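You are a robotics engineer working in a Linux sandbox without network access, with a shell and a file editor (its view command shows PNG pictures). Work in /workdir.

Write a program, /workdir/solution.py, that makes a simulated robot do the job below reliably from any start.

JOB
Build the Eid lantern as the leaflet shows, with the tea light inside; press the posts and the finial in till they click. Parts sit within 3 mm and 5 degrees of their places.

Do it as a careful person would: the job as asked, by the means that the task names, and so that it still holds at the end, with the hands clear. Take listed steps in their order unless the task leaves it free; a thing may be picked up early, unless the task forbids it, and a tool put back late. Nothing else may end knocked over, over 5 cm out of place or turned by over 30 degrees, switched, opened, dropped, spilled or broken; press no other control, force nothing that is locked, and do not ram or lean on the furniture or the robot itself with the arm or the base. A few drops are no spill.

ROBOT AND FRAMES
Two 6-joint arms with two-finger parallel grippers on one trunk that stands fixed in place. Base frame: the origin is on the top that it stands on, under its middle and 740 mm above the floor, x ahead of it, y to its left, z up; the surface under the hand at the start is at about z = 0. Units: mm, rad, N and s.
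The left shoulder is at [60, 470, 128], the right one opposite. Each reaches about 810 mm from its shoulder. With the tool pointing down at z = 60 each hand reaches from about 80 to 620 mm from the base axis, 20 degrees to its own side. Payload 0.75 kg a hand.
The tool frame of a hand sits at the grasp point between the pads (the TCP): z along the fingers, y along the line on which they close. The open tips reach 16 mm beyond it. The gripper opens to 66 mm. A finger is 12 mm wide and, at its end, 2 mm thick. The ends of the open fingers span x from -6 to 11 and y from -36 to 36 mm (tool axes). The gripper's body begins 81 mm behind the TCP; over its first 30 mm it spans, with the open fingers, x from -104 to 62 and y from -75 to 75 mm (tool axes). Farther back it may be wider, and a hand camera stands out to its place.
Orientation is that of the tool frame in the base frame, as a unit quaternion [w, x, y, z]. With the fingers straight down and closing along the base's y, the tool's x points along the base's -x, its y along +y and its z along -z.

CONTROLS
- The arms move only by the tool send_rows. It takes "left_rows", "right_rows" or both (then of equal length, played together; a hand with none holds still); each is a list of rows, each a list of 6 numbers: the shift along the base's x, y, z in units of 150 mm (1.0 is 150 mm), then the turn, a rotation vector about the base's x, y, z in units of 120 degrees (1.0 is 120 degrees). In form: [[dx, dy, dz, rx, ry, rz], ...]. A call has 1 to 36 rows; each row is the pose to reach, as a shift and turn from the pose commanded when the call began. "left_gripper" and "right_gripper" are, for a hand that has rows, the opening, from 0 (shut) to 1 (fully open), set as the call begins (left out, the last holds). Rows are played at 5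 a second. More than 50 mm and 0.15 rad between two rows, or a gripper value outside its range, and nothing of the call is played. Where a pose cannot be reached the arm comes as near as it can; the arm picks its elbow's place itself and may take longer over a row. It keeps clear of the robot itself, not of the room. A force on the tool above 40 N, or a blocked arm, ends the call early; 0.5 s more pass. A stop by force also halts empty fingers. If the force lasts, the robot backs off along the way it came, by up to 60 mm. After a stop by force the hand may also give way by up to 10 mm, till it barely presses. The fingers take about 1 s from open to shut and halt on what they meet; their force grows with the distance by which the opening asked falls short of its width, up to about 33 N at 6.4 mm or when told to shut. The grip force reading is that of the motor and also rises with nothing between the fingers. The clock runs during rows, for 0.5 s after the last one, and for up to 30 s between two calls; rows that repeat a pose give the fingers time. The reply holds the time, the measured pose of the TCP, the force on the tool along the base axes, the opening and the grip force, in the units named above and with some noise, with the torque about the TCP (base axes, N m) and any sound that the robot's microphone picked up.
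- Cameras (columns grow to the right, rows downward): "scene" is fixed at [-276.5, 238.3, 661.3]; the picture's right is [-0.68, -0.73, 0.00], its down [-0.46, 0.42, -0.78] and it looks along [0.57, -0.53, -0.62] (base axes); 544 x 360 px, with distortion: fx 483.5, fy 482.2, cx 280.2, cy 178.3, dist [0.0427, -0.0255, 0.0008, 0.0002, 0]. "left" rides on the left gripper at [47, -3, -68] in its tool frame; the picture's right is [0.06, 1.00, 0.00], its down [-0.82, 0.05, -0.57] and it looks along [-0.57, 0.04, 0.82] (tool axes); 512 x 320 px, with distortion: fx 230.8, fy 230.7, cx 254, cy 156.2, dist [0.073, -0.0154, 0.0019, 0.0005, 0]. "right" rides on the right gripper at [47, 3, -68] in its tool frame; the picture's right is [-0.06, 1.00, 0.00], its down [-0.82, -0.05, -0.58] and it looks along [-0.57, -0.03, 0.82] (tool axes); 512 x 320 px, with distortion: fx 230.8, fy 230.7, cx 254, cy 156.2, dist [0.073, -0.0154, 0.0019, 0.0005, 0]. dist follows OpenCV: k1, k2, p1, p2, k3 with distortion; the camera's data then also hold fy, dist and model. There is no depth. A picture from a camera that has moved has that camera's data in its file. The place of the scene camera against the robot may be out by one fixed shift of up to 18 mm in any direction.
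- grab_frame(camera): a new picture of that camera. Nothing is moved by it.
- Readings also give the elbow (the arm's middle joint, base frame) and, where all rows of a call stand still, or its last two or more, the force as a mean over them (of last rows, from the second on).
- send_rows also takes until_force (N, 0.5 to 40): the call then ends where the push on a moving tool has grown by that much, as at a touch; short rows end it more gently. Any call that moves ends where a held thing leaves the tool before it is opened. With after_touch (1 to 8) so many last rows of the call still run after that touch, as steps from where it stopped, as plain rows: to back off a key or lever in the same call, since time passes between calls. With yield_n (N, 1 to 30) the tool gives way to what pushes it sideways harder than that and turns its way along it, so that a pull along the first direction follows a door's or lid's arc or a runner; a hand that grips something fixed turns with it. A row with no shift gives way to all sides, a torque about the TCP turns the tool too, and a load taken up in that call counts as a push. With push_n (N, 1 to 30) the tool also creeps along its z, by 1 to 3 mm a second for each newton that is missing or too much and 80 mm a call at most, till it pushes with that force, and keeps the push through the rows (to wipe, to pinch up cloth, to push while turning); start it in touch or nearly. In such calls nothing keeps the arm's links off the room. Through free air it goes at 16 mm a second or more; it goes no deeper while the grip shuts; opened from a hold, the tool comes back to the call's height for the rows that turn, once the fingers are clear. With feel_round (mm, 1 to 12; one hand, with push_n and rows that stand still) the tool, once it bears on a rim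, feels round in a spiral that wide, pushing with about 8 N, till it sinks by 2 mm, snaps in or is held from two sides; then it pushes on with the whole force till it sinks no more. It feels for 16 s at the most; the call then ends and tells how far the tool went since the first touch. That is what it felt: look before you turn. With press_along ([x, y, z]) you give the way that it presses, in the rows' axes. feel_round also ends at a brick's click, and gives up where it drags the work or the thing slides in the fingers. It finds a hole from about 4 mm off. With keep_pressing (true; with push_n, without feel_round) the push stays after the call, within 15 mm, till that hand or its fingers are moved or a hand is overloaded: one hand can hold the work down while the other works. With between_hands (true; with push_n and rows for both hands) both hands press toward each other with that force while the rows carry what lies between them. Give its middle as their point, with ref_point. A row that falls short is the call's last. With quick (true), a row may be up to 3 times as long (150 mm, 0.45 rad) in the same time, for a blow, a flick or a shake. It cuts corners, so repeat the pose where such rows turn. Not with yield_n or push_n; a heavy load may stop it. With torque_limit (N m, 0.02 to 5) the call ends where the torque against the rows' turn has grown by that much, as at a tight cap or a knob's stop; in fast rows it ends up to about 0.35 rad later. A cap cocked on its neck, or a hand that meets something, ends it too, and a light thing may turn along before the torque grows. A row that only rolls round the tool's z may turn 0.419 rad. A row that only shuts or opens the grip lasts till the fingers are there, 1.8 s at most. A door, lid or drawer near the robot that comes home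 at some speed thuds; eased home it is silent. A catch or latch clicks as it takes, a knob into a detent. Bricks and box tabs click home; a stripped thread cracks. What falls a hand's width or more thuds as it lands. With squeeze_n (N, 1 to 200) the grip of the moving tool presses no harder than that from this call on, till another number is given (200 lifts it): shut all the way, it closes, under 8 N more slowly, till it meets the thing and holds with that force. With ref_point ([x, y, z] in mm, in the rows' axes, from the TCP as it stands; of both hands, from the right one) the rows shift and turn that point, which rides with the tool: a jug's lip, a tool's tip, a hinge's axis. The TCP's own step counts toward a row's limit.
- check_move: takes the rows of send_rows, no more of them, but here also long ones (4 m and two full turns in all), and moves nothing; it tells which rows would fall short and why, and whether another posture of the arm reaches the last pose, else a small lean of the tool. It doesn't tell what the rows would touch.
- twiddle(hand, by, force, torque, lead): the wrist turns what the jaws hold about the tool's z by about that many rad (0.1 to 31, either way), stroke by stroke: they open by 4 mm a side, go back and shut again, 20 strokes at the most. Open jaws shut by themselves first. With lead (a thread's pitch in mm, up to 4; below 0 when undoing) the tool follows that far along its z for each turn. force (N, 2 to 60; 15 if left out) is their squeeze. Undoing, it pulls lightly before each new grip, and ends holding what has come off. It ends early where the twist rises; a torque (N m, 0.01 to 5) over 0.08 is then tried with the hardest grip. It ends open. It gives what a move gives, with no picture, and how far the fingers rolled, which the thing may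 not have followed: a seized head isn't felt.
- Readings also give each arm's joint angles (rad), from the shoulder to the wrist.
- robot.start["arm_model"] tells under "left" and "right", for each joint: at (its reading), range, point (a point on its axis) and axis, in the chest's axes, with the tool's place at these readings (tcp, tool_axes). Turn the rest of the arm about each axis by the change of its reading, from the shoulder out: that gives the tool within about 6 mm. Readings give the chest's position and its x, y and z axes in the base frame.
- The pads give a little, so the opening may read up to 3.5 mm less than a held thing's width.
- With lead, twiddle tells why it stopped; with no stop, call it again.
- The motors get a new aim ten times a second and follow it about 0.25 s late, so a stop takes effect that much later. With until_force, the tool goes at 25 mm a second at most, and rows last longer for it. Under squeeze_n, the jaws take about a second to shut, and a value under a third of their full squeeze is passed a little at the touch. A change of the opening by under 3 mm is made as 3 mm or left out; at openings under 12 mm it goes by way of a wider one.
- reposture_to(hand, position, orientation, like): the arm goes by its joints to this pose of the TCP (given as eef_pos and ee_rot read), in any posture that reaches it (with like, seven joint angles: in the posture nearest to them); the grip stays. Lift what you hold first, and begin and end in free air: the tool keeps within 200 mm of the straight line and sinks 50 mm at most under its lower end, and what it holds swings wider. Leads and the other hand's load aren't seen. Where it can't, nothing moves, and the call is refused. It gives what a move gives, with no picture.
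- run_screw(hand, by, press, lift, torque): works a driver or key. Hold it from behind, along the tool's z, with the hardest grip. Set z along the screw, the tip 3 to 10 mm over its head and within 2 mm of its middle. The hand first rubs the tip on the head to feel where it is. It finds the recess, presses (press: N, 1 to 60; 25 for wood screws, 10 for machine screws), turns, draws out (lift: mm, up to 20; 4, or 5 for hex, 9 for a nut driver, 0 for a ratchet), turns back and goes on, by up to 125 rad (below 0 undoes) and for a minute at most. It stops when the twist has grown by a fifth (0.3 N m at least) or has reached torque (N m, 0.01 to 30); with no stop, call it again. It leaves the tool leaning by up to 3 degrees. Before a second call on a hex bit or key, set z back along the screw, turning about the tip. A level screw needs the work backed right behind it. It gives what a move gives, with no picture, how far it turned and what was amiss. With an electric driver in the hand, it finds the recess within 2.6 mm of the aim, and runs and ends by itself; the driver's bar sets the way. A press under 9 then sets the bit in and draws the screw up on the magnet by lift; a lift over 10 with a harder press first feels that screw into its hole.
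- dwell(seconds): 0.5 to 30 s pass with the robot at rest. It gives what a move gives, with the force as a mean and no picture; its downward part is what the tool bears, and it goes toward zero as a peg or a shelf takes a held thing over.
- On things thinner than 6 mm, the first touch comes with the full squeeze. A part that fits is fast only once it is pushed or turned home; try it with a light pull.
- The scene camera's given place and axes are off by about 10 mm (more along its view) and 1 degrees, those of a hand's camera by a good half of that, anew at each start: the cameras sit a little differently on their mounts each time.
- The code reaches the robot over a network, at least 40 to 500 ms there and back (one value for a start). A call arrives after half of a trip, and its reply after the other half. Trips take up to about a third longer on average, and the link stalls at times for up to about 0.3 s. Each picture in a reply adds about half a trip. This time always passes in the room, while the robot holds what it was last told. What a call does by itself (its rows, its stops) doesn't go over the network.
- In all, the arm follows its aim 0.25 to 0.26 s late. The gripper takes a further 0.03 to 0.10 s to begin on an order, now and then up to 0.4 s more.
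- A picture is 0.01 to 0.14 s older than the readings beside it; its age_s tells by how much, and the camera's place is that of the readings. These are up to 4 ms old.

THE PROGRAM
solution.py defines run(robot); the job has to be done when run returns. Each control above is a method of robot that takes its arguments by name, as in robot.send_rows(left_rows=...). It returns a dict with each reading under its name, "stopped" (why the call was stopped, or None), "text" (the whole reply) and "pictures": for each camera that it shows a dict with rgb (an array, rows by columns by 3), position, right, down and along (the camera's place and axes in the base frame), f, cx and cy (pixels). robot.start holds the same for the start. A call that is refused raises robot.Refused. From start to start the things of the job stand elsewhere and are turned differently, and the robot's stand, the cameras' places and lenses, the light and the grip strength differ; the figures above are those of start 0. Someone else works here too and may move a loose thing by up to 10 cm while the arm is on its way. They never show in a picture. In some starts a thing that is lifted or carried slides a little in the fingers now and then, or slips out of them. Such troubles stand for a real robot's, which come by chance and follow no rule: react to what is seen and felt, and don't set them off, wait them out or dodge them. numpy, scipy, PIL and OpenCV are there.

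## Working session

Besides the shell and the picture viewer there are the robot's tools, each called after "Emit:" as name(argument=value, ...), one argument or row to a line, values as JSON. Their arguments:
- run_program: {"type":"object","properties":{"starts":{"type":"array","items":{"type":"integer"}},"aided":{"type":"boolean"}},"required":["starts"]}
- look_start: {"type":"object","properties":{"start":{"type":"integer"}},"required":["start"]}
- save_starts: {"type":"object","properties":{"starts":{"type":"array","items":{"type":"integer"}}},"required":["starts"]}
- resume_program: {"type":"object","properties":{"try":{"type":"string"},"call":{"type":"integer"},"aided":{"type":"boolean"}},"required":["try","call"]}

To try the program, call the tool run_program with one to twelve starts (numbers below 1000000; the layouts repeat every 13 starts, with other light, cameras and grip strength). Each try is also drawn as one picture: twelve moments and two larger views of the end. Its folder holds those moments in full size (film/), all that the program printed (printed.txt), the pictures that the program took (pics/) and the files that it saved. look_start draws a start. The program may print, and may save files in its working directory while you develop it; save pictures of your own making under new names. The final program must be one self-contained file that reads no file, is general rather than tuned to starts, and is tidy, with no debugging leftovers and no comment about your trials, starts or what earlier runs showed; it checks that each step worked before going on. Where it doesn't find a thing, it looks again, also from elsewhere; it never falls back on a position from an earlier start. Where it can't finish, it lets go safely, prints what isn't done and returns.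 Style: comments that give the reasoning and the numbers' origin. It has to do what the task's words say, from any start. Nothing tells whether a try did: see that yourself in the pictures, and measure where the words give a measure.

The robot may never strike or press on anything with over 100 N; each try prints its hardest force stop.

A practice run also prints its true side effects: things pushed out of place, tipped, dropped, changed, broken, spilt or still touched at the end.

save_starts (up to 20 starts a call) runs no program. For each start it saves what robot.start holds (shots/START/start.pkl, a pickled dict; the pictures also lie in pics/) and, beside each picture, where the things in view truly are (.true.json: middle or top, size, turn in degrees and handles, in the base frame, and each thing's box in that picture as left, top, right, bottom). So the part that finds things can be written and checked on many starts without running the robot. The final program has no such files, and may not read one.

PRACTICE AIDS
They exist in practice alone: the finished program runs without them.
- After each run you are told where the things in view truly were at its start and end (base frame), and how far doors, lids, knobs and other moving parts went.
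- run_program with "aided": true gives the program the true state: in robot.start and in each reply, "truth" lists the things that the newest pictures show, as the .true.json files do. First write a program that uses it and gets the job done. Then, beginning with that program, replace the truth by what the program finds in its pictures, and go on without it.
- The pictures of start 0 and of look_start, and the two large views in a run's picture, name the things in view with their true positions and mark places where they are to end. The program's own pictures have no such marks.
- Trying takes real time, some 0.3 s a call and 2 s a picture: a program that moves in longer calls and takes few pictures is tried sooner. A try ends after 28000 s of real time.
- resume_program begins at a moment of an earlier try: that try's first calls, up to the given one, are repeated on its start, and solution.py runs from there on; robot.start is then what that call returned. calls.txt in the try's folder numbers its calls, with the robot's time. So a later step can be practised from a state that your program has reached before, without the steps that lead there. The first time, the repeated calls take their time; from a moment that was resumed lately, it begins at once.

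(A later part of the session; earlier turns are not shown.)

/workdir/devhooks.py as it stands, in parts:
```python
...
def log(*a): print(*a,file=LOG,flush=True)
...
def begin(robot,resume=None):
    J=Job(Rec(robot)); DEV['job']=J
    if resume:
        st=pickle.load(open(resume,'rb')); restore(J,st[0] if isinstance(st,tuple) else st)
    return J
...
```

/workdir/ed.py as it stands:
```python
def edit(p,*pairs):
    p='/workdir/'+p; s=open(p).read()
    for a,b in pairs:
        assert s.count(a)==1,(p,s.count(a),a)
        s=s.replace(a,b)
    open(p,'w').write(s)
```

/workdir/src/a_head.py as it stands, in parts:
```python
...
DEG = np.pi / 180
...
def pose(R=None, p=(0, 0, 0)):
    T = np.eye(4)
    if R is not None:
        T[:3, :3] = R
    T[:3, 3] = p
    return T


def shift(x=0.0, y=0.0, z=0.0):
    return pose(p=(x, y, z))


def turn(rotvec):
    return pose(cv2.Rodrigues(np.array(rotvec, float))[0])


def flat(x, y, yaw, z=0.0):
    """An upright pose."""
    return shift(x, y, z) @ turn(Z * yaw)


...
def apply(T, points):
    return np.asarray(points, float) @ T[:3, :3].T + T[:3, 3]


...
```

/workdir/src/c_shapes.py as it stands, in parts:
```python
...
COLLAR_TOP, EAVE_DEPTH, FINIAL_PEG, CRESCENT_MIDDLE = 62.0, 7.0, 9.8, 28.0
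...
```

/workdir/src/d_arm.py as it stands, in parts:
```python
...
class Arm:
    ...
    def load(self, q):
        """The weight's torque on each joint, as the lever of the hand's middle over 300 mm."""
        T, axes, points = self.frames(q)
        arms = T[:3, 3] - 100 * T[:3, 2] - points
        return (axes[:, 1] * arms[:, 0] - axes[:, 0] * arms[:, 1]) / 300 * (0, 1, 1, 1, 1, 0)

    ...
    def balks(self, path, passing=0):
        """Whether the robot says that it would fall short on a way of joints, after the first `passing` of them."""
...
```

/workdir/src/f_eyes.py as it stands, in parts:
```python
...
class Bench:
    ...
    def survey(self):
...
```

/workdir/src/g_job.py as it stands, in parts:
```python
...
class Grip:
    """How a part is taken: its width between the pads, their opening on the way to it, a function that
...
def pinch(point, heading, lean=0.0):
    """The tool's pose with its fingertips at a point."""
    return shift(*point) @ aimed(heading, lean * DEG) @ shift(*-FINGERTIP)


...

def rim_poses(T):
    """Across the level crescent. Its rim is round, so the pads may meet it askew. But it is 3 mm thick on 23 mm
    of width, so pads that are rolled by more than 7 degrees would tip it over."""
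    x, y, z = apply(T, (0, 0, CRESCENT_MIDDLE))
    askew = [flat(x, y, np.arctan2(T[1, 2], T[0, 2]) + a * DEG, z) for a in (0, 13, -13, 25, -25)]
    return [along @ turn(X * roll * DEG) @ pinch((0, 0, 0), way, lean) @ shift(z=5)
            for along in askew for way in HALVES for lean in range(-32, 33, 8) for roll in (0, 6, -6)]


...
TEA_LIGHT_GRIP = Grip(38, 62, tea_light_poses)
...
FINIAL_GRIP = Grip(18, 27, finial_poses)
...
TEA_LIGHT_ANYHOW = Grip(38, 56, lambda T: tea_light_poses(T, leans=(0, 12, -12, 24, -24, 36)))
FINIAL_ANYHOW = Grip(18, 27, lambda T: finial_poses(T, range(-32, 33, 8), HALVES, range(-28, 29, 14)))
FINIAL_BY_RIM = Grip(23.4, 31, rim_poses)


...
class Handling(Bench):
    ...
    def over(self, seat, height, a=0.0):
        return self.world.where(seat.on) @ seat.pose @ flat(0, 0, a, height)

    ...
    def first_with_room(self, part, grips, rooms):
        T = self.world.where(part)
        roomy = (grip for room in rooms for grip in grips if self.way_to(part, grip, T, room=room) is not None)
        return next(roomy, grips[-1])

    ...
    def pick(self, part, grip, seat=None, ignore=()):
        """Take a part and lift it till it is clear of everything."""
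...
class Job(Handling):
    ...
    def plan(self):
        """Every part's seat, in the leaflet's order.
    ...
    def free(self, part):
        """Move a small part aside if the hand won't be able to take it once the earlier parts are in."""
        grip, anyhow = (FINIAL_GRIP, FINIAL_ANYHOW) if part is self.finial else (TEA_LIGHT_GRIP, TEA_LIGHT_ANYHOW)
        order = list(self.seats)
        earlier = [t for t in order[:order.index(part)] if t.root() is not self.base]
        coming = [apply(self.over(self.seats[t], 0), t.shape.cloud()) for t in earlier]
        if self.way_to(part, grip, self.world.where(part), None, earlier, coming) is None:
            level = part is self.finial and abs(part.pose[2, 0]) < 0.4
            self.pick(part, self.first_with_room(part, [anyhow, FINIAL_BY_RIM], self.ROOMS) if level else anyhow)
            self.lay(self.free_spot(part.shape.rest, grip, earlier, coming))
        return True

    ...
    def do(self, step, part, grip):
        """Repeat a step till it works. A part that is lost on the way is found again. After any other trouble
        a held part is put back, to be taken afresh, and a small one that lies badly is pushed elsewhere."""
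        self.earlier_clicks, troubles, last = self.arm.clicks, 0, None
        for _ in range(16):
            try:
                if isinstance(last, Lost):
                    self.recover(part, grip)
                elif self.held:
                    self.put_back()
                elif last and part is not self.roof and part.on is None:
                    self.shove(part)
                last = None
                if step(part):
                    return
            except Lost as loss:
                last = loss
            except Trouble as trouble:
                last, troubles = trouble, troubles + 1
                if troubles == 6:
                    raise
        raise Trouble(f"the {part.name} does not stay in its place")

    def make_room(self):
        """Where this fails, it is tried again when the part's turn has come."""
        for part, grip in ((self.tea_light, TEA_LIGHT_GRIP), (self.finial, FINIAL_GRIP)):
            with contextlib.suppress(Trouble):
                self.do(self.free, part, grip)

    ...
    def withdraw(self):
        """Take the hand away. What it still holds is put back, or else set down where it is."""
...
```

Emit:
run_program(
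  starts=[43,3007,147,173,186,199],
)

```text
start 43: the program ran to its end; ended at 203 s after 154 calls; force stops 0; side effects: none; picture: runs/072_start43/film.png
truly, at the start (base frame, mm): lantern base middle [281.0, -191.0, 11.0], turned 177.0 degrees; green lantern panel middle [462.0, -46.0, 57.0], turned -96.0 degrees; purple lantern panel middle [428.0, -43.0, 57.0], turned -96.0 degrees; purple lantern panel middle [360.0, -36.0, 57.0], turned -96.0 degrees; green lantern panel middle [394.0, -40.0, 57.0], turned -96.0 degrees; battery tea light middle [349.0, -537.0, 18.0], turned -109.0 degrees; lantern roof middle [376.0, -325.0, 39.0], turned -88.0 degrees; lantern post middle [258.0, 2.0, 65.0], turned -96.0 degrees; lantern post middle [252.0, -54.0, 65.0], turned -96.0 degrees; lantern post middle [312.0, -4.0, 65.0], turned -96.0 degrees; lantern post middle [307.0, -59.0, 65.0], turned -96.0 degrees; crescent finial middle [203.0, -482.0, 9.0], turned 40.0 degrees; green t-shirt middle [304.0, 208.0, 23.0], its own corners (two of the hem, then the upper outer ends) [[215.0, 188.0, 2.0], [285.0, 129.0, 15.0], [359.0, 120.0, 11.0], [269.0, 309.0, 1.0]], the middle of its top edge [411.0, 175.0, 14.0], 24% lying open; lantern parts board middle [325.0, -405.0, 10.0], turned -90.0 degrees; lantern leaflet middle [612.0, -211.0, 133.0], turned -92.0 degrees; lantern parts rack middle [349.0, -35.0, 11.0], turned -96.0 degrees
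truly, at the end (base frame, mm): lantern base middle [281.0, -191.0, 11.0], turned 177.0 degrees; green lantern panel middle [462.0, -46.0, 57.0], turned -96.0 degrees; purple lantern panel middle [428.0, -43.0, 57.0], turned -96.0 degrees; purple lantern panel middle [360.0, -36.0, 57.0], turned -96.0 degrees; green lantern panel middle [394.0, -40.0, 57.0], turned -96.0 degrees; battery tea light middle [349.0, -537.0, 18.0], turned -109.0 degrees; lantern roof middle [380.0, -322.0, 39.0], turned -87.0 degrees; lantern post middle [258.0, 2.0, 65.0], turned -96.0 degrees; lantern post middle [252.0, -54.0, 65.0], turned -96.0 degrees; lantern post middle [312.0, -4.0, 65.0], turned -96.0 degrees; lantern post middle [307.0, -59.0, 65.0], turned -96.0 degrees; crescent finial middle [423.0, -575.0, 9.0], turned 74.0 degrees; lantern parts board middle [331.0, -403.0, 10.0], turned -88.0 degrees; green t-shirt middle [304.0, 208.0, 23.0], its own corners (two of the hem, then the upper outer ends) [[215.0, 188.0, 2.0], [285.0, 129.0, 15.0], [359.0, 120.0, 11.0], [269.0, 309.0, 1.0]], the middle of its top edge [411.0, 175.0, 14.0], 24% lying open; lantern leaflet middle [612.0, -211.0, 133.0], turned -92.0 degrees
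finial at [ 405. -575.    9.] calls 153

start 3007: the program ran to its end; ended at 113 s after 48 calls; force stops 0; side effects: none; picture: runs/072_start3007/film.png
truly, at the start (base frame, mm): lantern base middle [281.0, -191.0, 11.0], turned 177.0 degrees; green lantern panel middle [462.0, -46.0, 57.0], turned -96.0 degrees; purple lantern panel middle [428.0, -43.0, 57.0], turned -96.0 degrees; purple lantern panel middle [360.0, -36.0, 57.0], turned -96.0 degrees; green lantern panel middle [394.0, -40.0, 57.0], turned -96.0 degrees; battery tea light middle [349.0, -537.0, 18.0], turned -109.0 degrees; lantern roof middle [376.0, -325.0, 39.0], turned -88.0 degrees; lantern post middle [258.0, 2.0, 65.0], turned -96.0 degrees; lantern post middle [252.0, -54.0, 65.0], turned -96.0 degrees; lantern post middle [312.0, -4.0, 65.0], turned -96.0 degrees; lantern post middle [307.0, -59.0, 65.0], turned -96.0 degrees; crescent finial middle [203.0, -482.0, 9.0], turned 40.0 degrees; lantern parts board middle [325.0, -405.0, 10.0], turned -90.0 degrees; lantern leaflet middle [612.0, -211.0, 133.0], turned -92.0 degrees; lantern parts rack middle [349.0, -35.0, 11.0], turned -96.0 degrees; green t-shirt middle [304.0, 208.0, 23.0], its own corners (two of the hem, then the upper outer ends) [[215.0, 188.0, 2.0], [285.0, 129.0, 15.0], [359.0, 120.0, 11.0], [269.0, 309.0, 1.0]], the middle of its top edge [411.0, 175.0, 14.0], 24% lying open
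truly, at the end (base frame, mm): lantern base middle [281.0, -191.0, 11.0], turned 177.0 degrees; green lantern panel middle [462.0, -46.0, 57.0], turned -96.0 degrees; purple lantern panel middle [428.0, -43.0, 57.0], turned -96.0 degrees; purple lantern panel middle [360.0, -36.0, 57.0], turned -96.0 degrees; green lantern panel middle [394.0, -40.0, 57.0], turned -96.0 degrees; battery tea light middle [349.0, -537.0, 18.0], turned -109.0 degrees; lantern roof middle [376.0, -325.0, 39.0], turned -88.0 degrees; lantern post middle [258.0, 2.0, 65.0], turned -96.0 degrees; lantern post middle [252.0, -54.0, 65.0], turned -96.0 degrees; lantern post middle [312.0, -4.0, 65.0], turned -96.0 degrees; lantern post middle [307.0, -59.0, 65.0], turned -96.0 degrees; crescent finial middle [275.0, -577.0, 9.0], turned 94.0 degrees; lantern parts board middle [325.0, -405.0, 10.0], turned -90.0 degrees; green t-shirt middle [304.0, 208.0, 23.0], its own corners (two of the hem, then the upper outer ends) [[215.0, 188.0, 2.0], [285.0, 129.0, 15.0], [359.0, 120.0, 11.0], [269.0, 309.0, 1.0]], the middle of its top edge [411.0, 175.0, 14.0], 24% lying open
finial at [ 255. -575.    9.] calls 47

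start 147: the program ran to its end; ended at 95 s after 67 calls; force stops 0; side effects: none; picture: runs/072_start147/film.png
truly, at the start (base frame, mm): lantern base middle [281.0, -191.0, 11.0], turned 177.0 degrees; green lantern panel middle [462.0, -46.0, 57.0], turned -96.0 degrees; purple lantern panel middle [428.0, -43.0, 57.0], turned -96.0 degrees; purple lantern panel middle [360.0, -36.0, 57.0], turned -96.0 degrees; green lantern panel middle [394.0, -40.0, 57.0], turned -96.0 degrees; battery tea light middle [349.0, -537.0, 18.0], turned -109.0 degrees; lantern roof middle [376.0, -325.0, 39.0], turned -88.0 degrees; lantern post middle [258.0, 2.0, 65.0], turned -96.0 degrees; lantern post middle [252.0, -54.0, 65.0], turned -96.0 degrees; lantern post middle [312.0, -4.0, 65.0], turned -96.0 degrees; lantern post middle [307.0, -59.0, 65.0], turned -96.0 degrees; crescent finial middle [203.0, -482.0, 9.0], turned 40.0 degrees; lantern parts board middle [325.0, -405.0, 10.0], turned -90.0 degrees; green t-shirt middle [304.0, 208.0, 23.0], its own corners (two of the hem, then the upper outer ends) [[215.0, 188.0, 2.0], [285.0, 129.0, 15.0], [359.0, 120.0, 11.0], [269.0, 309.0, 1.0]], the middle of its top edge [411.0, 175.0, 14.0], 24% lying open; lantern leaflet middle [612.0, -211.0, 133.0], turned -92.0 degrees
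truly, at the end (base frame, mm): lantern base middle [281.0, -191.0, 11.0], turned 177.0 degrees; green lantern panel middle [462.0, -46.0, 57.0], turned -96.0 degrees; purple lantern panel middle [428.0, -43.0, 57.0], turned -96.0 degrees; purple lantern panel middle [360.0, -36.0, 57.0], turned -96.0 degrees; green lantern panel middle [394.0, -40.0, 57.0], turned -96.0 degrees; battery tea light middle [349.0, -537.0, 18.0], turned -109.0 degrees; lantern roof middle [376.0, -325.0, 39.0], turned -88.0 degrees; lantern post middle [258.0, 2.0, 65.0], turned -96.0 degrees; lantern post middle [252.0, -54.0, 65.0], turned -96.0 degrees; lantern post middle [312.0, -4.0, 65.0], turned -96.0 degrees; lantern post middle [307.0, -59.0, 65.0], turned -96.0 degrees; crescent finial middle [271.0, -565.0, 9.0], turned 121.0 degrees; lantern parts board middle [325.0, -405.0, 10.0], turned -90.0 degrees; green t-shirt middle [304.0, 208.0, 23.0], its own corners (two of the hem, then the upper outer ends) [[215.0, 188.0, 2.0], [285.0, 129.0, 15.0], [359.0, 120.0, 11.0], [269.0, 309.0, 1.0]], the middle of its top edge [411.0, 175.0, 14.0], 24% lying open
finial at [ 255. -575.    9.] calls 66

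start 173: the program ran to its end; ended at 101 s after 66 calls; force stops 0; side effects: none; picture: runs/072_start173/film.png
truly, at the start (base frame, mm): lantern base middle [281.0, -191.0, 11.0], turned 177.0 degrees; green lantern panel middle [462.0, -46.0, 57.0], turned -96.0 degrees; purple lantern panel middle [428.0, -43.0, 57.0], turned -96.0 degrees; purple lantern panel middle [360.0, -36.0, 57.0], turned -96.0 degrees; green lantern panel middle [394.0, -40.0, 57.0], turned -96.0 degrees; battery tea light middle [349.0, -537.0, 18.0], turned -109.0 degrees; lantern roof middle [376.0, -325.0, 39.0], turned -88.0 degrees; lantern post middle [258.0, 2.0, 65.0], turned -96.0 degrees; lantern post middle [252.0, -54.0, 65.0], turned -96.0 degrees; lantern post middle [312.0, -4.0, 65.0], turned -96.0 degrees; lantern post middle [307.0, -59.0, 65.0], turned -96.0 degrees; crescent finial middle [203.0, -482.0, 9.0], turned 40.0 degrees; lantern parts rack middle [349.0, -35.0, 11.0], turned -96.0 degrees; lantern parts board middle [325.0, -405.0, 10.0], turned -90.0 degrees; green t-shirt middle [304.0, 208.0, 23.0], its own corners (two of the hem, then the upper outer ends) [[215.0, 188.0, 2.0], [285.0, 129.0, 15.0], [359.0, 120.0, 11.0], [269.0, 309.0, 1.0]], the middle of its top edge [411.0, 175.0, 14.0], 24% lying open; lantern leaflet middle [612.0, -211.0, 133.0], turned -92.0 degrees
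truly, at the end (base frame, mm): lantern base middle [281.0, -191.0, 11.0], turned 177.0 degrees; green lantern panel middle [462.0, -46.0, 57.0], turned -96.0 degrees; purple lantern panel middle [428.0, -43.0, 57.0], turned -96.0 degrees; purple lantern panel middle [360.0, -36.0, 57.0], turned -96.0 degrees; green lantern panel middle [394.0, -40.0, 57.0], turned -96.0 degrees; battery tea light middle [349.0, -537.0, 18.0], turned -109.0 degrees; lantern roof middle [376.0, -324.0, 39.0], turned -88.0 degrees; lantern post middle [258.0, 2.0, 65.0], turned -96.0 degrees; lantern post middle [252.0, -54.0, 65.0], turned -96.0 degrees; lantern post middle [312.0, -4.0, 65.0], turned -96.0 degrees; lantern post middle [307.0, -59.0, 65.0], turned -96.0 degrees; crescent finial middle [271.0, -567.0, 9.0], turned 122.0 degrees; lantern parts board middle [325.0, -405.0, 10.0], turned -90.0 degrees; green t-shirt middle [304.0, 208.0, 23.0], its own corners (two of the hem, then the upper outer ends) [[215.0, 188.0, 2.0], [285.0, 129.0, 15.0], [359.0, 120.0, 11.0], [269.0, 309.0, 1.0]], the middle of its top edge [411.0, 175.0, 14.0], 24% lying open
finial at [ 255. -575.    9.] calls 65

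start 186: the program ran to its end; ended at 103 s after 51 calls; force stops 0; side effects: none; picture: runs/072_start186/film.png
truly, at the start (base frame, mm): lantern base middle [281.0, -191.0, 11.0], turned 177.0 degrees; green lantern panel middle [462.0, -46.0, 57.0], turned -96.0 degrees; purple lantern panel middle [428.0, -43.0, 57.0], turned -96.0 degrees; purple lantern panel middle [360.0, -36.0, 57.0], turned -96.0 degrees; green lantern panel middle [394.0, -40.0, 57.0], turned -96.0 degrees; battery tea light middle [349.0, -537.0, 18.0], turned -109.0 degrees; lantern roof middle [376.0, -325.0, 39.0], turned -88.0 degrees; lantern post middle [258.0, 2.0, 65.0], turned -96.0 degrees; lantern post middle [252.0, -54.0, 65.0], turned -96.0 degrees; lantern post middle [312.0, -4.0, 65.0], turned -96.0 degrees; lantern post middle [307.0, -59.0, 65.0], turned -96.0 degrees; crescent finial middle [203.0, -482.0, 9.0], turned 40.0 degrees; green t-shirt middle [304.0, 208.0, 23.0], its own corners (two of the hem, then the upper outer ends) [[215.0, 188.0, 2.0], [285.0, 129.0, 15.0], [359.0, 120.0, 11.0], [269.0, 309.0, 1.0]], the middle of its top edge [411.0, 175.0, 14.0], 24% lying open; lantern parts board middle [325.0, -405.0, 10.0], turned -90.0 degrees; lantern leaflet middle [612.0, -211.0, 133.0], turned -92.0 degrees; lantern parts rack middle [349.0, -35.0, 11.0], turned -96.0 degrees
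truly, at the end (base frame, mm): lantern base middle [281.0, -191.0, 11.0], turned 177.0 degrees; green lantern panel middle [462.0, -46.0, 57.0], turned -96.0 degrees; purple lantern panel middle [428.0, -43.0, 57.0], turned -96.0 degrees; purple lantern panel middle [360.0, -36.0, 57.0], turned -96.0 degrees; green lantern panel middle [394.0, -40.0, 57.0], turned -96.0 degrees; battery tea light middle [349.0, -537.0, 18.0], turned -109.0 degrees; lantern roof middle [376.0, -325.0, 39.0], turned -88.0 degrees; lantern post middle [258.0, 2.0, 65.0], turned -96.0 degrees; lantern post middle [252.0, -54.0, 65.0], turned -96.0 degrees; lantern post middle [312.0, -4.0, 65.0], turned -96.0 degrees; lantern post middle [307.0, -59.0, 65.0], turned -96.0 degrees; crescent finial middle [273.0, -571.0, 9.0], turned 91.0 degrees; lantern parts board middle [325.0, -405.0, 10.0], turned -90.0 degrees; green t-shirt middle [304.0, 208.0, 23.0], its own corners (two of the hem, then the upper outer ends) [[215.0, 188.0, 2.0], [285.0, 129.0, 15.0], [359.0, 120.0, 11.0], [269.0, 309.0, 1.0]], the middle of its top edge [411.0, 175.0, 14.0], 24% lying open
finial at [ 255. -575.    9.] calls 50

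start 199: the program ran to its end; ended at 90 s after 67 calls; force stops 0; side effects: none; picture: runs/072_start199/film.png
truly, at the start (base frame, mm): lantern base middle [281.0, -191.0, 11.0], turned 177.0 degrees; green lantern panel middle [462.0, -46.0, 57.0], turned -96.0 degrees; purple lantern panel middle [428.0, -43.0, 57.0], turned -96.0 degrees; purple lantern panel middle [360.0, -36.0, 57.0], turned -96.0 degrees; green lantern panel middle [394.0, -40.0, 57.0], turned -96.0 degrees; battery tea light middle [349.0, -537.0, 18.0], turned -109.0 degrees; lantern roof middle [376.0, -325.0, 39.0], turned -88.0 degrees; lantern post middle [258.0, 2.0, 65.0], turned -96.0 degrees; lantern post middle [252.0, -54.0, 65.0], turned -96.0 degrees; lantern post middle [312.0, -4.0, 65.0], turned -96.0 degrees; lantern post middle [307.0, -59.0, 65.0], turned -96.0 degrees; crescent finial middle [203.0, -482.0, 9.0], turned 40.0 degrees; lantern parts rack middle [349.0, -35.0, 11.0], turned -96.0 degrees; green t-shirt middle [304.0, 208.0, 23.0], its own corners (two of the hem, then the upper outer ends) [[215.0, 188.0, 2.0], [285.0, 129.0, 15.0], [359.0, 120.0, 11.0], [269.0, 309.0, 1.0]], the middle of its top edge [411.0, 175.0, 14.0], 24% lying open; lantern parts board middle [325.0, -405.0, 10.0], turned -90.0 degrees; lantern leaflet middle [612.0, -211.0, 133.0], turned -92.0 degrees
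truly, at the end (base frame, mm): lantern base middle [281.0, -191.0, 11.0], turned 177.0 degrees; green lantern panel middle [462.0, -46.0, 57.0], turned -96.0 degrees; purple lantern panel middle [428.0, -43.0, 57.0], turned -96.0 degrees; purple lantern panel middle [360.0, -36.0, 57.0], turned -96.0 degrees; green lantern panel middle [394.0, -40.0, 57.0], turned -96.0 degrees; battery tea light middle [349.0, -537.0, 18.0], turned -109.0 degrees; lantern roof middle [376.0, -325.0, 39.0], turned -88.0 degrees; lantern post middle [258.0, 2.0, 65.0], turned -96.0 degrees; lantern post middle [252.0, -54.0, 65.0], turned -96.0 degrees; lantern post middle [312.0, -4.0, 65.0], turned -96.0 degrees; lantern post middle [307.0, -59.0, 65.0], turned -96.0 degrees; crescent finial middle [272.0, -569.0, 9.0], turned 121.0 degrees; lantern parts board middle [325.0, -405.0, 10.0], turned -90.0 degrees; green t-shirt middle [304.0, 208.0, 23.0], its own corners (two of the hem, then the upper outer ends) [[215.0, 188.0, 2.0], [285.0, 129.0, 15.0], [359.0, 120.0, 11.0], [269.0, 309.0, 1.0]], the middle of its top edge [411.0, 175.0, 14.0], 24% lying open
finial at [ 255. -575.    9.] calls 66
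```

```bash
cd /workdir && for d in runs/072_start*; do echo "=== $d $(grep -c ask $d/log.txt) asks"; sed -n '10,$p' $d/log.txt | grep -v "ask" | cut -c1-130 | sed -n '1,/held/p' | head -40; done
```

```text
=== runs/072_start147 32 asks
   grip for finial 1 [ 189.43 -475.37    7.29]
 32   53.5 travel   tool [ 211.4 -505.3   69.7] F [ 1.9 -0.6  0.2] o31.0  
 33   look finial 0.74/109 s1.2   -> tool [ 211.9 -505.8   69.8]
 34   55.0 straight tool [ 212.7 -503.8   30.7] F [0.5 0.3 0.9] o31.0  
 35   look finial 0.76/152 s3.7   -> tool [ 212.6 -504.    29.6]
 36   56.1 straight tool [ 213.  -503.4   22.8] F [-0.2 -0.1  2.2] o31.0  
 37   57.1 inch     tool [ 211.3 -502.9   19.4] F [0.8 0.6 1.5] o31.0  
 38   58.1 inch     tool [ 210.8 -505.    16.8] F [ 0.9 -1.   4.7] o30.9  
 39   59.2 inch     tool [ 211.  -504.5   15.8] F [ 0.2 -5.4 18.7] o30.6  
 40   60.4 relax    tool [ 211.  -504.5   16.3] F [-2.6 -0.8  3. ] o30.7  
 41   62.2 grip     tool [ 211.  -504.8   16.2] F [-1.4  0.9  0.4] o22.2  
 42   64.2 straight held [ -73.22 -285.64   39.15] [ 84.33 -40.5  -33.35] F [ 0.5  0.1 -3. ] o22.2  
=== runs/072_start173 30 asks
   grip for finial 1 [ 190.25 -475.26    7.66]
 30   56.2 travel   tool [ 212.6 -503.5   70.9] F [ 1.3 -2.1  0.6] o31.0  
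 31   look finial 0.85/102 s1.3   -> tool [ 213.7 -503.8   70.8]
 32   57.8 straight tool [ 214.4 -503.6   34.3] F [ 0.1 -0.6  1.1] o31.0  
 33   look finial 0.73/117 s1.6   -> tool [ 214.4 -503.4   33.8]
 34   59.1 straight tool [ 213.9 -503.3   23.5] F [ 1.  -0.4  1.1] o31.0  
 35   60.2 inch     tool [ 212.  -502.6   20.1] F [0.6 0.8 1. ] o31.0  
 36   61.3 inch     tool [ 212.2 -503.2   17.1] F [-0.6 -1.3  5.6] o31.0  
 37   62.4 inch     tool [ 212.4 -503.    16.3] F [-0.9 -4.8 18.2] o30.4  
 38   63.6 relax    tool [ 212.3 -503.    16.5] F [-0.7 -1.6  5.3] o31.0  
 39   65.4 grip     tool [ 212.5 -503.1   16.5] F [-0.8  0.1  1.5] o22.3  
 40   67.5 straight held [ -73.59 -285.49   39.94] [ 83.88 -39.21 -33.75] F [-0.8  0.5 -1.5] o22.3  
=== runs/072_start186 15 asks
   grip for finial 1 [ 189.08 -475.65    8.08]
 26   49.8 travel   tool [ 212.4 -504.1   70.5] F [2.2 0.1 0.2] o31.1  
 27   look finial 0.77/103 s1.5   -> tool [ 213.1 -505.3   70.2]
 28   51.4 straight tool [ 211.  -502.9   33.5] F [-0.1 -0.3  1.5] o31.1  
 29   look finial 0.80/120 s2.0   -> tool [ 210.8 -503.2   33.4]
 30   52.8 straight tool [ 210.9 -502.1   23.1] F [ 1.4 -0.5  1.5] o31.1  
 31   53.8 inch     tool [ 211.2 -502.5   20.3] F [ 0.4 -0.5  1.1] o31.1  
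 32   54.9 inch     tool [ 211.4 -502.5   17.5] F [-0.3  0.   4.7] o31.1  
 33   55.9 inch     tool [ 211.6 -502.7   16.7] F [-1.  -1.6 21.1] o30.4  
 34   57.2 relax    tool [ 211.6 -502.5   17. ] F [-0.2 -1.2  7.3] o30.8  
 35   59.0 grip     tool [ 212.  -502.5   16.9] F [-0.4 -0.1  2. ] o22.4  
 36   61.1 straight held [ -71.19 -284.85   39.44] [ 83.38 -39.21 -33.99] F [ 0.   0.4 -1.9] o22.4  
=== runs/072_start199 32 asks
   grip for finial 1 [ 190.42 -475.65    7.18]
 32   49.6 travel   tool [ 212.3 -504.7   69.4] F [ 1.2 -1.   0.3] o30.8  
 33   look finial 0.74/109 s1.1   -> tool [ 212.9 -504.9   69.2]
 34   51.2 straight tool [ 212.3 -505.7   31.2] F [ 1.  -0.9  1.1] o30.8  
 35   look finial 0.79/153 s2.4   -> tool [ 212.1 -505.8   30.8]
 36   52.4 straight tool [ 213.1 -505.    22.7] F [-0.3 -0.3  0.9] o30.8  
 37   53.4 inch     tool [ 211.  -504.    19.6] F [ 1.  -0.1  1.5] o30.8  
 38   54.4 inch     tool [ 211.1 -504.    16.4] F [-0.2 -1.9  6.4] o30.8  
 39   55.3 inch     tool [ 211.3 -503.7   15.9] F [-1.9 -4.7 19. ] o30.4  
 40   56.6 relax    tool [ 211.1 -503.6   16.3] F [ 0.9 -1.4  3.5] o30.8  
 41   58.4 grip     tool [ 210.9 -504.    16.3] F [ 0.6 -0.5  0.7] o22.2  
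 42   60.5 straight held [ -73.21 -285.59   40.54] [ 83.35 -39.63 -32.72] F [ 1.  -0.5 -2. ] o22.2  
=== runs/072_start3007 15 asks
   grip for finial 1 [ 189.49 -474.33    8.15]
 26   63.2 travel   tool [ 208.3 -502.6   70.5] F [ 1.8 -1.7  0.9] o31.0  
 27   look finial 0.85/98 s1.7   -> tool [ 208.1 -503.    71.1]
 28   66.2 straight tool [ 211.9 -502.4   29.1] F [ 0.  -1.1  1.9] o31.0  
 29   look finial 0.75/114 s1.5   -> tool [ 211.6 -502.6   28.9]
 30   68.4 straight tool [ 212.  -503.4   19.7] F [ 0.3 -1.1  1.2] o31.0  
 31   69.8 inch     tool [ 211.7 -503.1   17.5] F [-0.9 -2.5 13.9] o30.7  
 32   71.4 relax    tool [ 211.7 -502.9   17.6] F [-0.9 -1.6  5.9] o31.0  
 33   73.5 grip     tool [ 212.6 -503.8   17. ] F [-0.2 -0.5  2.6] o22.4  
 34   76.1 straight held [ -73.26 -284.86   47.07] [ 83.9  -40.59 -33.62] F [-1.2 -1.7 -1.4] o22.4  
=== runs/072_start43 68 asks
   grip for finial 1 [ 189.85 -475.31    8.03]
 30   52.7 travel   tool [ 217.6 -500.5   71. ] F [ 1.7 -1.4 -0.2] o30.9  
 31   look finial 0.75/106 s1.5   -> tool [ 218.3 -501.6   70.6]
 32   54.2 straight tool [ 216.  -503.1   33.4] F [0.6 0.8 0.3] o30.9  
 33   look finial 0.78/121 s1.9   -> tool [ 215.6 -503.2   33.4]
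 34   55.4 straight tool [ 214.6 -502.7   23.6] F [ 0.7 -0.6  1.6] o30.9  
 35   56.4 inch     tool [ 213.6 -502.8   20.3] F [0.4 0.1 0.9] o30.9  
 36   57.4 inch     tool [ 212.8 -502.3   18.4] F [ 1.2 -1.3  7.4] o30.9  
 37   58.4 inch     tool [ 212.6 -502.1   17.7] F [ 0.2 -2.5 20.8] o30.3  
 38   59.6 relax    tool [ 212.5 -502.2   18.1] F [ 0.2 -0.5  6.4] o30.6  
 39   61.5 grip     tool [ 212.5 -501.6   20.3] F [ 0.4 -1.2 13.7] o10.8  
 40   63.3 grip     tool [ 214.2 -503.1   18.8] F [-0.2 -0.2  3.4] o30.6  
 43   68.1 travel   tool [ 217.2 -500.3   75.5] F [ 1.1 -1.4 -0.5] o30.6  
 44   look finial 0.68/114 s4.1   -> tool [ 218.7 -500.9   74.5]
 45   70.1 straight tool [ 210.6 -501.7   34.6] F [ 0.4 -0.1  1.2] o30.6  
 46   look finial 0.69/128 s1.0   -> tool [ 210.5 -501.9   34.4]
 47   71.3 straight tool [ 209.3 -502.    23.1] F [0.9 0.1 1.5] o30.6  
 48   72.3 inch     tool [ 208.7 -502.4   19.9] F [ 0.6 -0.8  0.8] o30.6  
 49   73.3 inch     tool [ 208.3 -502.3   16.9] F [ 0.4 -0.5  1.5] o30.6  
 50   74.3 inch     tool [ 208.5 -502.2   15. ] F [-0.7 -0.9 11.7] o30.3  
 51   75.4 relax    tool [ 208.4 -502.2   15.2] F [ 0.  -0.3  2.5] o30.3  
 52   77.4 grip     tool [ 208.1 -502.3   15.4] F [0.3 0.3 0.6] o1.8  
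 53   79.4 grip     tool [ 208.  -502.3   15.3] F [-0.2  0.2 -0. ] o30.9  
 58   83.1 travel   tool [ 213.4 -501.6   69.6] F [-1.9  0.9 -1.4] o30.9  
 59   look finial 0.08/106 s1.0 MISSING ['finial', 'finial']  -> tool [ 213.2 -501.9   69.7]
 59   look finial 0.34/92 s4.0 MISSING ['finial', 'finial']  -> tool [ 213.2 -501.9   69.7]
 59   !! SEARCH finial
   found finial [ 199.02 -468.31    8.28   78.67  -53.14   81.93]
 63   87.8 travel   tool [ 214.5 -501.9   75.8] F [ 2.6 -0.9  0.6] o30.9  
 64   look finial 0.85/88 s2.3   -> tool [ 213.9 -502.1   76.3]
 65   89.8 straight tool [ 210.4 -502.7   36.9] F [0.4 0.5 0.3] o30.9  
 66   look finial 0.90/114 s1.9   -> tool [ 210.5 -502.8   36.9]
 67   91.0 straight tool [ 209.2 -503.1   23.5] F [ 0.1  0.2 -0.2] o30.9  
 68   92.0 inch     tool [ 207.9 -502.9   20. ] F [1.2 0.2 0.8] o30.9  
 69   93.0 inch     tool [ 207.5 -502.7   17.1] F [ 0.8 -0.1  1.1] o30.9  
 70   93.9 inch     tool [ 207.6 -502.5   15.7] F [ 0.7 -0.9  2.1] o30.9  
 71   96.1 grip     tool [ 207.4 -502.4   15.3] F [ 0.4 -0.4  1.8] o1.8  
 72   98.1 grip     tool [ 207.2 -502.3   15.3] F [ 0.3 -0.5  0.5] o30.9  
   !! Trouble the finial could not be gripped
   !! SHOVE finial [ 198.67 -469.15    8.88]
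```

```bash
cd /workdir && sed -n '/could not be gripped/,$p' runs/072_start43/log.txt | grep -v "ask pose" | cut -c1-150 | head -70
```

```text
   !! Trouble the finial could not be gripped
   !! SHOVE finial [ 198.67 -469.15    8.88]
 72   !! SEARCH finial
 74  105.3 rise     tool [ 206.6 -502.9  239.4] F [ 0.1 -0.1 -2.5] o30.9  
 75  111.4 travel   tool [ 219.1 -330.1  290.5] F [-0.9 -1.1 -2.3] o66.0  
 77  117.1 travel   tool [ 299.8 -399.7  280.3] F [-2.2 -0.4 -1.4] o66.0  
   found finial [ 204.04 -464.96   12.46   70.47  -57.6    71.46]
   shoved to [ 204.04 -464.96   12.46]
 83  123.7 travel   tool [ 240.2 -480.1   78.5] F [0.6 0.5 1.2] o27.0  
 84   look finial 0.87/83 s2.0   -> tool [ 239.4 -479.3   79. ]
 85  125.7 straight tool [ 217.5 -483.7   33.2] F [0.3 0.3 0.8] o27.0  
 86   look finial 0.82/114 s0.8   -> tool [ 217.3 -483.8   33.2]
 87  127.1 straight tool [ 214.7 -484.4   25.9] F [ 4.3  0.4 22.8] o25.5  
 88  128.2 relax    tool [ 214.2 -484.    26.7] F [-0.7 -0.7  7.8] o26.1  
 89  130.0 grip     tool [ 216.  -484.2   27. ] F [0.2 0.1 3. ] o0.0  
 90  132.0 grip     tool [ 214.6 -484.1   26.8] F [-0.8 -0.1  3.9] o26.4  
 92  132.0 ask route [ 221. -483.   75.] yes
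 93  134.4 travel   tool [ 220.1 -482.5   73.6] F [ 2.3 -0.8  0.7] o27.0  
 94   look finial 0.22/91 s1.2 MISSING ['finial', 'finial']  -> tool [ 219.7 -482.7   73.6]
 94   look finial 0.27/90 s1.6 MISSING ['finial', 'finial']  -> tool [ 219.7 -482.7   73.6]
 94   !! SEARCH finial
   found finial [ 201.13 -478.67    8.17   92.22   -9.07  -11.79]
 99  134.4 ask route [ 215. -489.   73.] yes
100  143.9 travel   tool [ 214.8 -489.1   73.1] F [0.6 0.3 1.1] o27.0  
101   look finial 0.87/101 s1.7   -> tool [ 214.8 -490.2   73.2]
102  145.9 straight tool [ 203.5 -486.1   32.1] F [ 0.2 -0.8  1.6] o27.0  
103   look finial 0.82/145 s2.5   -> tool [ 203.5 -486.1   31.7]
104  147.1 straight tool [ 200.6 -485.4   20.6] F [ 0.4 -0.2  2.2] o27.0  
105  148.1 inch     tool [ 200.7 -484.9   17.8] F [ 0.2 -0.4  9.2] o26.4  
106  149.1 inch     tool [ 201.1 -485.    17.3] F [-2.6  0.5 22.3] o25.5  
107  150.2 relax    tool [ 200.7 -484.9   17.7] F [-0.3  0.9  4.1] o26.4  
108  152.0 grip     tool [ 201.4 -485.    17.2] F [0.1 0.1 1.5] o16.2  
109  153.8 straight held [ -60.83 -288.71   29.87] [92.08 -8.3  -8.29] F [ 0.2 -0.7 -1.9] o16.2  
111  153.8 ask route [ 284. -570.   42.] NO  row 20, 21, 22, 23, 24, 25, 26, 27, 28, 29 (row 20: joint 6 at its end (1 is at the shoulder); short 
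112  153.8 ask route [ 284. -570.   42.] NO  row 22, 23, 24, 25, 26, 27, 28, 29, 30, 31, 32, 33 (row 22: joint 6 at its end (1 is at the shoulder)
113  153.8 ask route [ 284. -570.   42.] NO  row 16, 17, 18, 19, 20, 21, 22, 23, 24 (row 16: joint 6 at its end (1 is at the shoulder); short by 3
114  153.8 ask route [ 284. -570.   42.] NO  row 17, 18, 19, 20, 21, 22, 23, 24, 25, 26, 27 (row 17: joint 6 at its end (1 is at the shoulder); sh
115  153.8 ask route [ 284. -570.   42.] NO  row 18, 19, 20, 21, 22, 23, 24, 25, 26, 27, 28, 29 (row 18: joint 6 at its end (1 is at the shoulder)
116  153.8 ask route [ 284. -570.   42.] NO  row 20, 21, 22, 23, 24, 25, 26, 27, 28, 29, 30, 31, 32 (row 20: joint 6 at its end (1 is at the shoul
117  153.8 ask route [ 284. -570.   42.] NO  row 21, 22, 23, 24, 25, 26, 27, 28, 29, 30, 31, 32, 33, 34 (row 21: joint 6 at its end (1 is at the s
118  153.8 ask route [ 284. -570.   42.] NO  row 16, 17, 18, 19, 20, 21, 22, 23, 24, 25, 26, 27 (row 16: joint 6 at its end (1 is at the shoulder)
119  153.8 ask route [ 284. -570.   42.] NO  row 18, 19, 20, 21, 22, 23, 24, 25, 26, 27, 28, 29 (row 18: joint 6 at its end (1 is at the shoulder)
120  153.8 ask route [ 284. -570.   42.] NO  row 20, 21, 22, 23, 24, 25, 26, 27, 28, 29 (row 20: joint 6 at its end (1 is at the shoulder); short 
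121  153.8 ask route [ 284. -570.   42.] NO  row 22, 23, 24, 25, 26, 27, 28, 29, 30, 31, 32, 33 (row 22: joint 6 at its end (1 is at the shoulder)
122  153.8 ask route [ 284. -570.   42.] NO  row 16, 17, 18, 19, 20, 21, 22, 23, 24 (row 16: joint 6 at its end (1 is at the shoulder); short by 3
123  153.8 ask route [ 284. -570.   42.] NO  row 17, 18, 19, 20, 21, 22, 23, 24, 25, 26, 27 (row 17: joint 6 at its end (1 is at the shoulder); sh
124  153.8 ask route [ 284. -570.   42.] NO  row 18, 19, 20, 21, 22, 23, 24, 25, 26, 27, 28, 29 (row 18: joint 6 at its end (1 is at the shoulder)
125  153.8 ask route [ 284. -570.   42.] NO  row 20, 21, 22, 23, 24, 25, 26, 27, 28, 29, 30, 31, 32 (row 20: joint 6 at its end (1 is at the shoul
126  153.8 ask route [ 284. -570.   42.] NO  row 21, 22, 23, 24, 25, 26, 27, 28, 29, 30, 31, 32, 33, 34 (row 21: joint 6 at its end (1 is at the s
127  153.8 ask route [ 284. -570.   42.] NO  row 16, 17, 18, 19, 20, 21, 22, 23, 24, 25, 26, 27 (row 16: joint 6 at its end (1 is at the shoulder)
128  153.8 ask route [ 284. -570.   42.] NO  row 18, 19, 20, 21, 22, 23, 24, 25, 26, 27, 28, 29 (row 18: joint 6 at its end (1 is at the shoulder)
129  153.8 ask route [ 284. -570.   42.] NO  row 19, 20, 21, 22, 23, 24, 25, 26, 27, 28, 29, 30, 31 (row 19: joint 6 at its end (1 is at the shoul
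130  153.8 ask route [ 284. -570.   42.] NO  row 20, 21, 22, 23, 24, 25, 26, 27, 28, 29, 30, 31, 32, 33 (row 20: joint 6 at its end (1 is at the s
131  153.8 ask route [ 284. -570.   42.] NO  row 20, 21, 22, 23, 24, 25, 26, 27, 28, 29 (row 20: joint 6 at its end (1 is at the shoulder); short 
132  153.8 ask route [ 284. -570.   42.] NO  row 22, 23, 24, 25, 26, 27, 28, 29, 30, 31, 32, 33 (row 22: joint 6 at its end (1 is at the shoulder)
133  153.8 ask route [ 284. -570.   42.] NO  row 16, 17, 18, 19, 20, 21, 22, 23, 24 (row 16: joint 6 at its end (1 is at the shoulder); short by 3
134  153.8 ask route [ 284. -570.   42.] NO  row 17, 18, 19, 20, 21, 22, 23, 24, 25, 26, 27 (row 17: joint 6 at its end (1 is at the shoulder); sh
135  153.8 ask route [ 284. -570.   42.] NO  row 18, 19, 20, 21, 22, 23, 24, 25, 26, 27, 28, 29 (row 18: joint 6 at its end (1 is at the shoulder)
136  153.8 ask route [ 284. -570.   42.] NO  row 20, 21, 22, 23, 24, 25, 26, 27, 28, 29, 30, 31, 32 (row 20: joint 6 at its end (1 is at the shoul
137  153.8 ask route [ 284. -570.   42.] NO  row 21, 22, 23, 24, 25, 26, 27, 28, 29, 30, 31, 32, 33, 34 (row 21: joint 6 at its end (1 is at the s
138  153.8 ask route [ 284. -570.   42.] NO  row 16, 17, 18, 19, 20, 21, 22, 23, 24, 25, 26, 27 (row 16: joint 6 at its end (1 is at the shoulder)
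139  153.8 ask route [ 284. -570.   42.] NO  row 18, 19, 20, 21, 22, 23, 24, 25, 26, 27, 28, 29 (row 18: joint 6 at its end (1 is at the shoulder)
140  153.8 ask route [ 284. -570.   42.] NO  row 19, 20, 21, 22, 23, 24, 25, 26, 27, 28, 29, 30, 31 (row 19: joint 6 at its end (1 is at the shoul
141  153.8 ask route [ 284. -570.   42.] NO  row 20, 21, 22, 23, 24, 25, 26, 27, 28, 29, 30, 31, 32, 33 (row 20: joint 6 at its end (1 is at the s
142  153.8 ask route [ 411. -575.   42.] yes
143  153.8 ask route [ 411. -575.   42.] yes
144  190.1 travel   held [ 148.28 -372.55   35.07] [ 91.74 -10.93 -10.31] F [0.2 0.5 0.1] o16.2  
145   look finial 0.74/129 s0.4  grip [-0.    0.03 -0.03  0.33  0.17  0.01] -> held [ 147.96 -372.81   35.22] [ 91.67 -11.19 -10.  ]
146  192.1 straight held [ 147.69 -372.84   17.31] [ 91.78 -10.85 -10.24] F [-0.7 -0.8  1.1] o16.2  
147  193.1 inch     held [ 147.74 -372.79   13.21] [ 91.9  -10.86 -10.24] F [0.1 0.  1.4] o16.2  
```

```bash
cd /workdir && grep -h "joint . at its end" runs/072_start43/log.txt | cut -c1-200 | sed -n '3p'; grep -n "check_move" runs/072_start43/calls.txt | sed -n '70,72p' | cut -c1-300; grep -l "at its end" runs/*/log.txt | head; grep -h "at its end" runs/0[3-6]*/log.txt | grep -v ask | cut -c1-330 | head; python3 -c "
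import pickle;s=pickle.load(open('shots/4/start.pkl','rb'));print(s['arm_model']['right']['range'])"
```

```text
113  153.8 ask route [ 284. -570.   42.] NO  row 16, 17, 18, 19, 20, 21, 22, 23, 24 (row 16: joint 6 at its end (1 is at the shoulder); short by 3
runs/021_start0/log.txt
runs/072_start43/log.txt
[[-3.05433, 3.05433], [-1.81514, 1.22173], [0.0, 0.0], [0.03491, 3.10669], [-3.05433, 3.05433], [-1.8326, 2.19911], [-3.05433, 3.05433]]
```

```bash
cd /workdir && python3 - <<'E'
from ed import edit
edit('src/g_job.py',
('''def rim_poses(T):
    """Across the level crescent. Its rim is round, so the pads may meet it askew. But it is 3 mm thick on 23 mm
    of width, so pads that are rolled by more than 7 degrees would tip it over."""
    x, y, z = apply(T, (0, 0, CRESCENT_MIDDLE))
    askew = [flat(x, y, np.arctan2(T[1, 2], T[0, 2]) + a * DEG, z) for a in (0, 13, -13, 25, -25)]
    return [along @ turn(X * roll * DEG) @ pinch((0, 0, 0), way, lean) @ shift(z=5)
            for along in askew for way in HALVES for lean in range(-32, 33, 8) for roll in (0, 6, -6)]
''','''def lying_crescent_poses(T, skews):
    """Across the crescent, with the hand not rolled: it is 3 mm thick on 23 mm of width, and would tip over."""
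    middle, along = apply(T, (0, 0, CRESCENT_MIDDLE)), np.arctan2(T[1, 2], T[0, 2])
    return [pinch(middle, along + way + skew * DEG, lean) @ shift(z=5)
            for way in HALVES for skew in skews for lean in range(-32, 33, 8)]
'''),
('''FINIAL_BY_RIM = Grip(23.4, 31, rim_poses)
''','''# The crescent's rim is round, so the pads may meet it askew. Where it stands on that, they take its faces.
FINIAL_BY_RIM = Grip(23.4, 31, lambda T: lying_crescent_poses(T, (0, 13, -13)))
FINIAL_BY_FACES = Grip(3, 24, lambda T: lying_crescent_poses(T, (0,)), True)
'''),
('''        grip, anyhow = (FINIAL_GRIP, FINIAL_ANYHOW) if part is self.finial else (TEA_LIGHT_GRIP, TEA_LIGHT_ANYHOW)
''','''        grip, anyhow = TEA_LIGHT_GRIP, [TEA_LIGHT_ANYHOW]
        if part is self.finial:
            grip, anyhow = FINIAL_GRIP, [FINIAL_ANYHOW, FINIAL_BY_RIM if abs(part.pose[2, 0]) < 0.5 else FINIAL_BY_FACES]
'''),
('''            level = part is self.finial and abs(part.pose[2, 0]) < 0.4
            self.pick(part, self.first_with_room(part, [anyhow, FINIAL_BY_RIM], self.ROOMS) if level else anyhow)
''','''            self.pick(part, self.first_with_room(part, anyhow, self.ROOMS))
'''),
('''        a held part is put back, to be taken afresh, and a small one that lies badly is pushed elsewhere."""''',
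 '''        a held part is put back, to be taken afresh; if that goes on, a small one is pushed to where it lies better."""'''),
('''                elif last and part is not self.roof and part.on is None:''','''                elif last and troubles > 1 and part is not self.roof and part.on is None:'''))
E
awk 'length>120' src/*.py
cat > x_room2.py <<'E'
def run(robot):
    J=begin(robot)
    try:
        J.survey(); J.plan()
        arm=J.arm
        for j,vals in ((5,(2.9,2.93,2.95,2.97,3.0,3.03,-2.9,-2.95,-2.97,-3.0)),(4,(2.05,2.1,2.12,2.16))):
            for v in vals:
                q=arm.q.copy(); q[j]=v; log('joint',j,v,arm.balks(np.linspace(arm.q,q,30)[1:]))
        J.make_room(); print('finial at',J.finial.pose[:3,3].round(),'calls',J.robot.n)
    except Exception as e:
        log(traceback.format_exc()); print('FAILED',repr(e))
    J.withdraw()
E
./build.sh x_room2.py
```

```text
            grip, anyhow = FINIAL_GRIP, [FINIAL_ANYHOW, FINIAL_BY_RIM if abs(part.pose[2, 0]) < 0.5 else FINIAL_BY_FACES]
2325 solution.py
```

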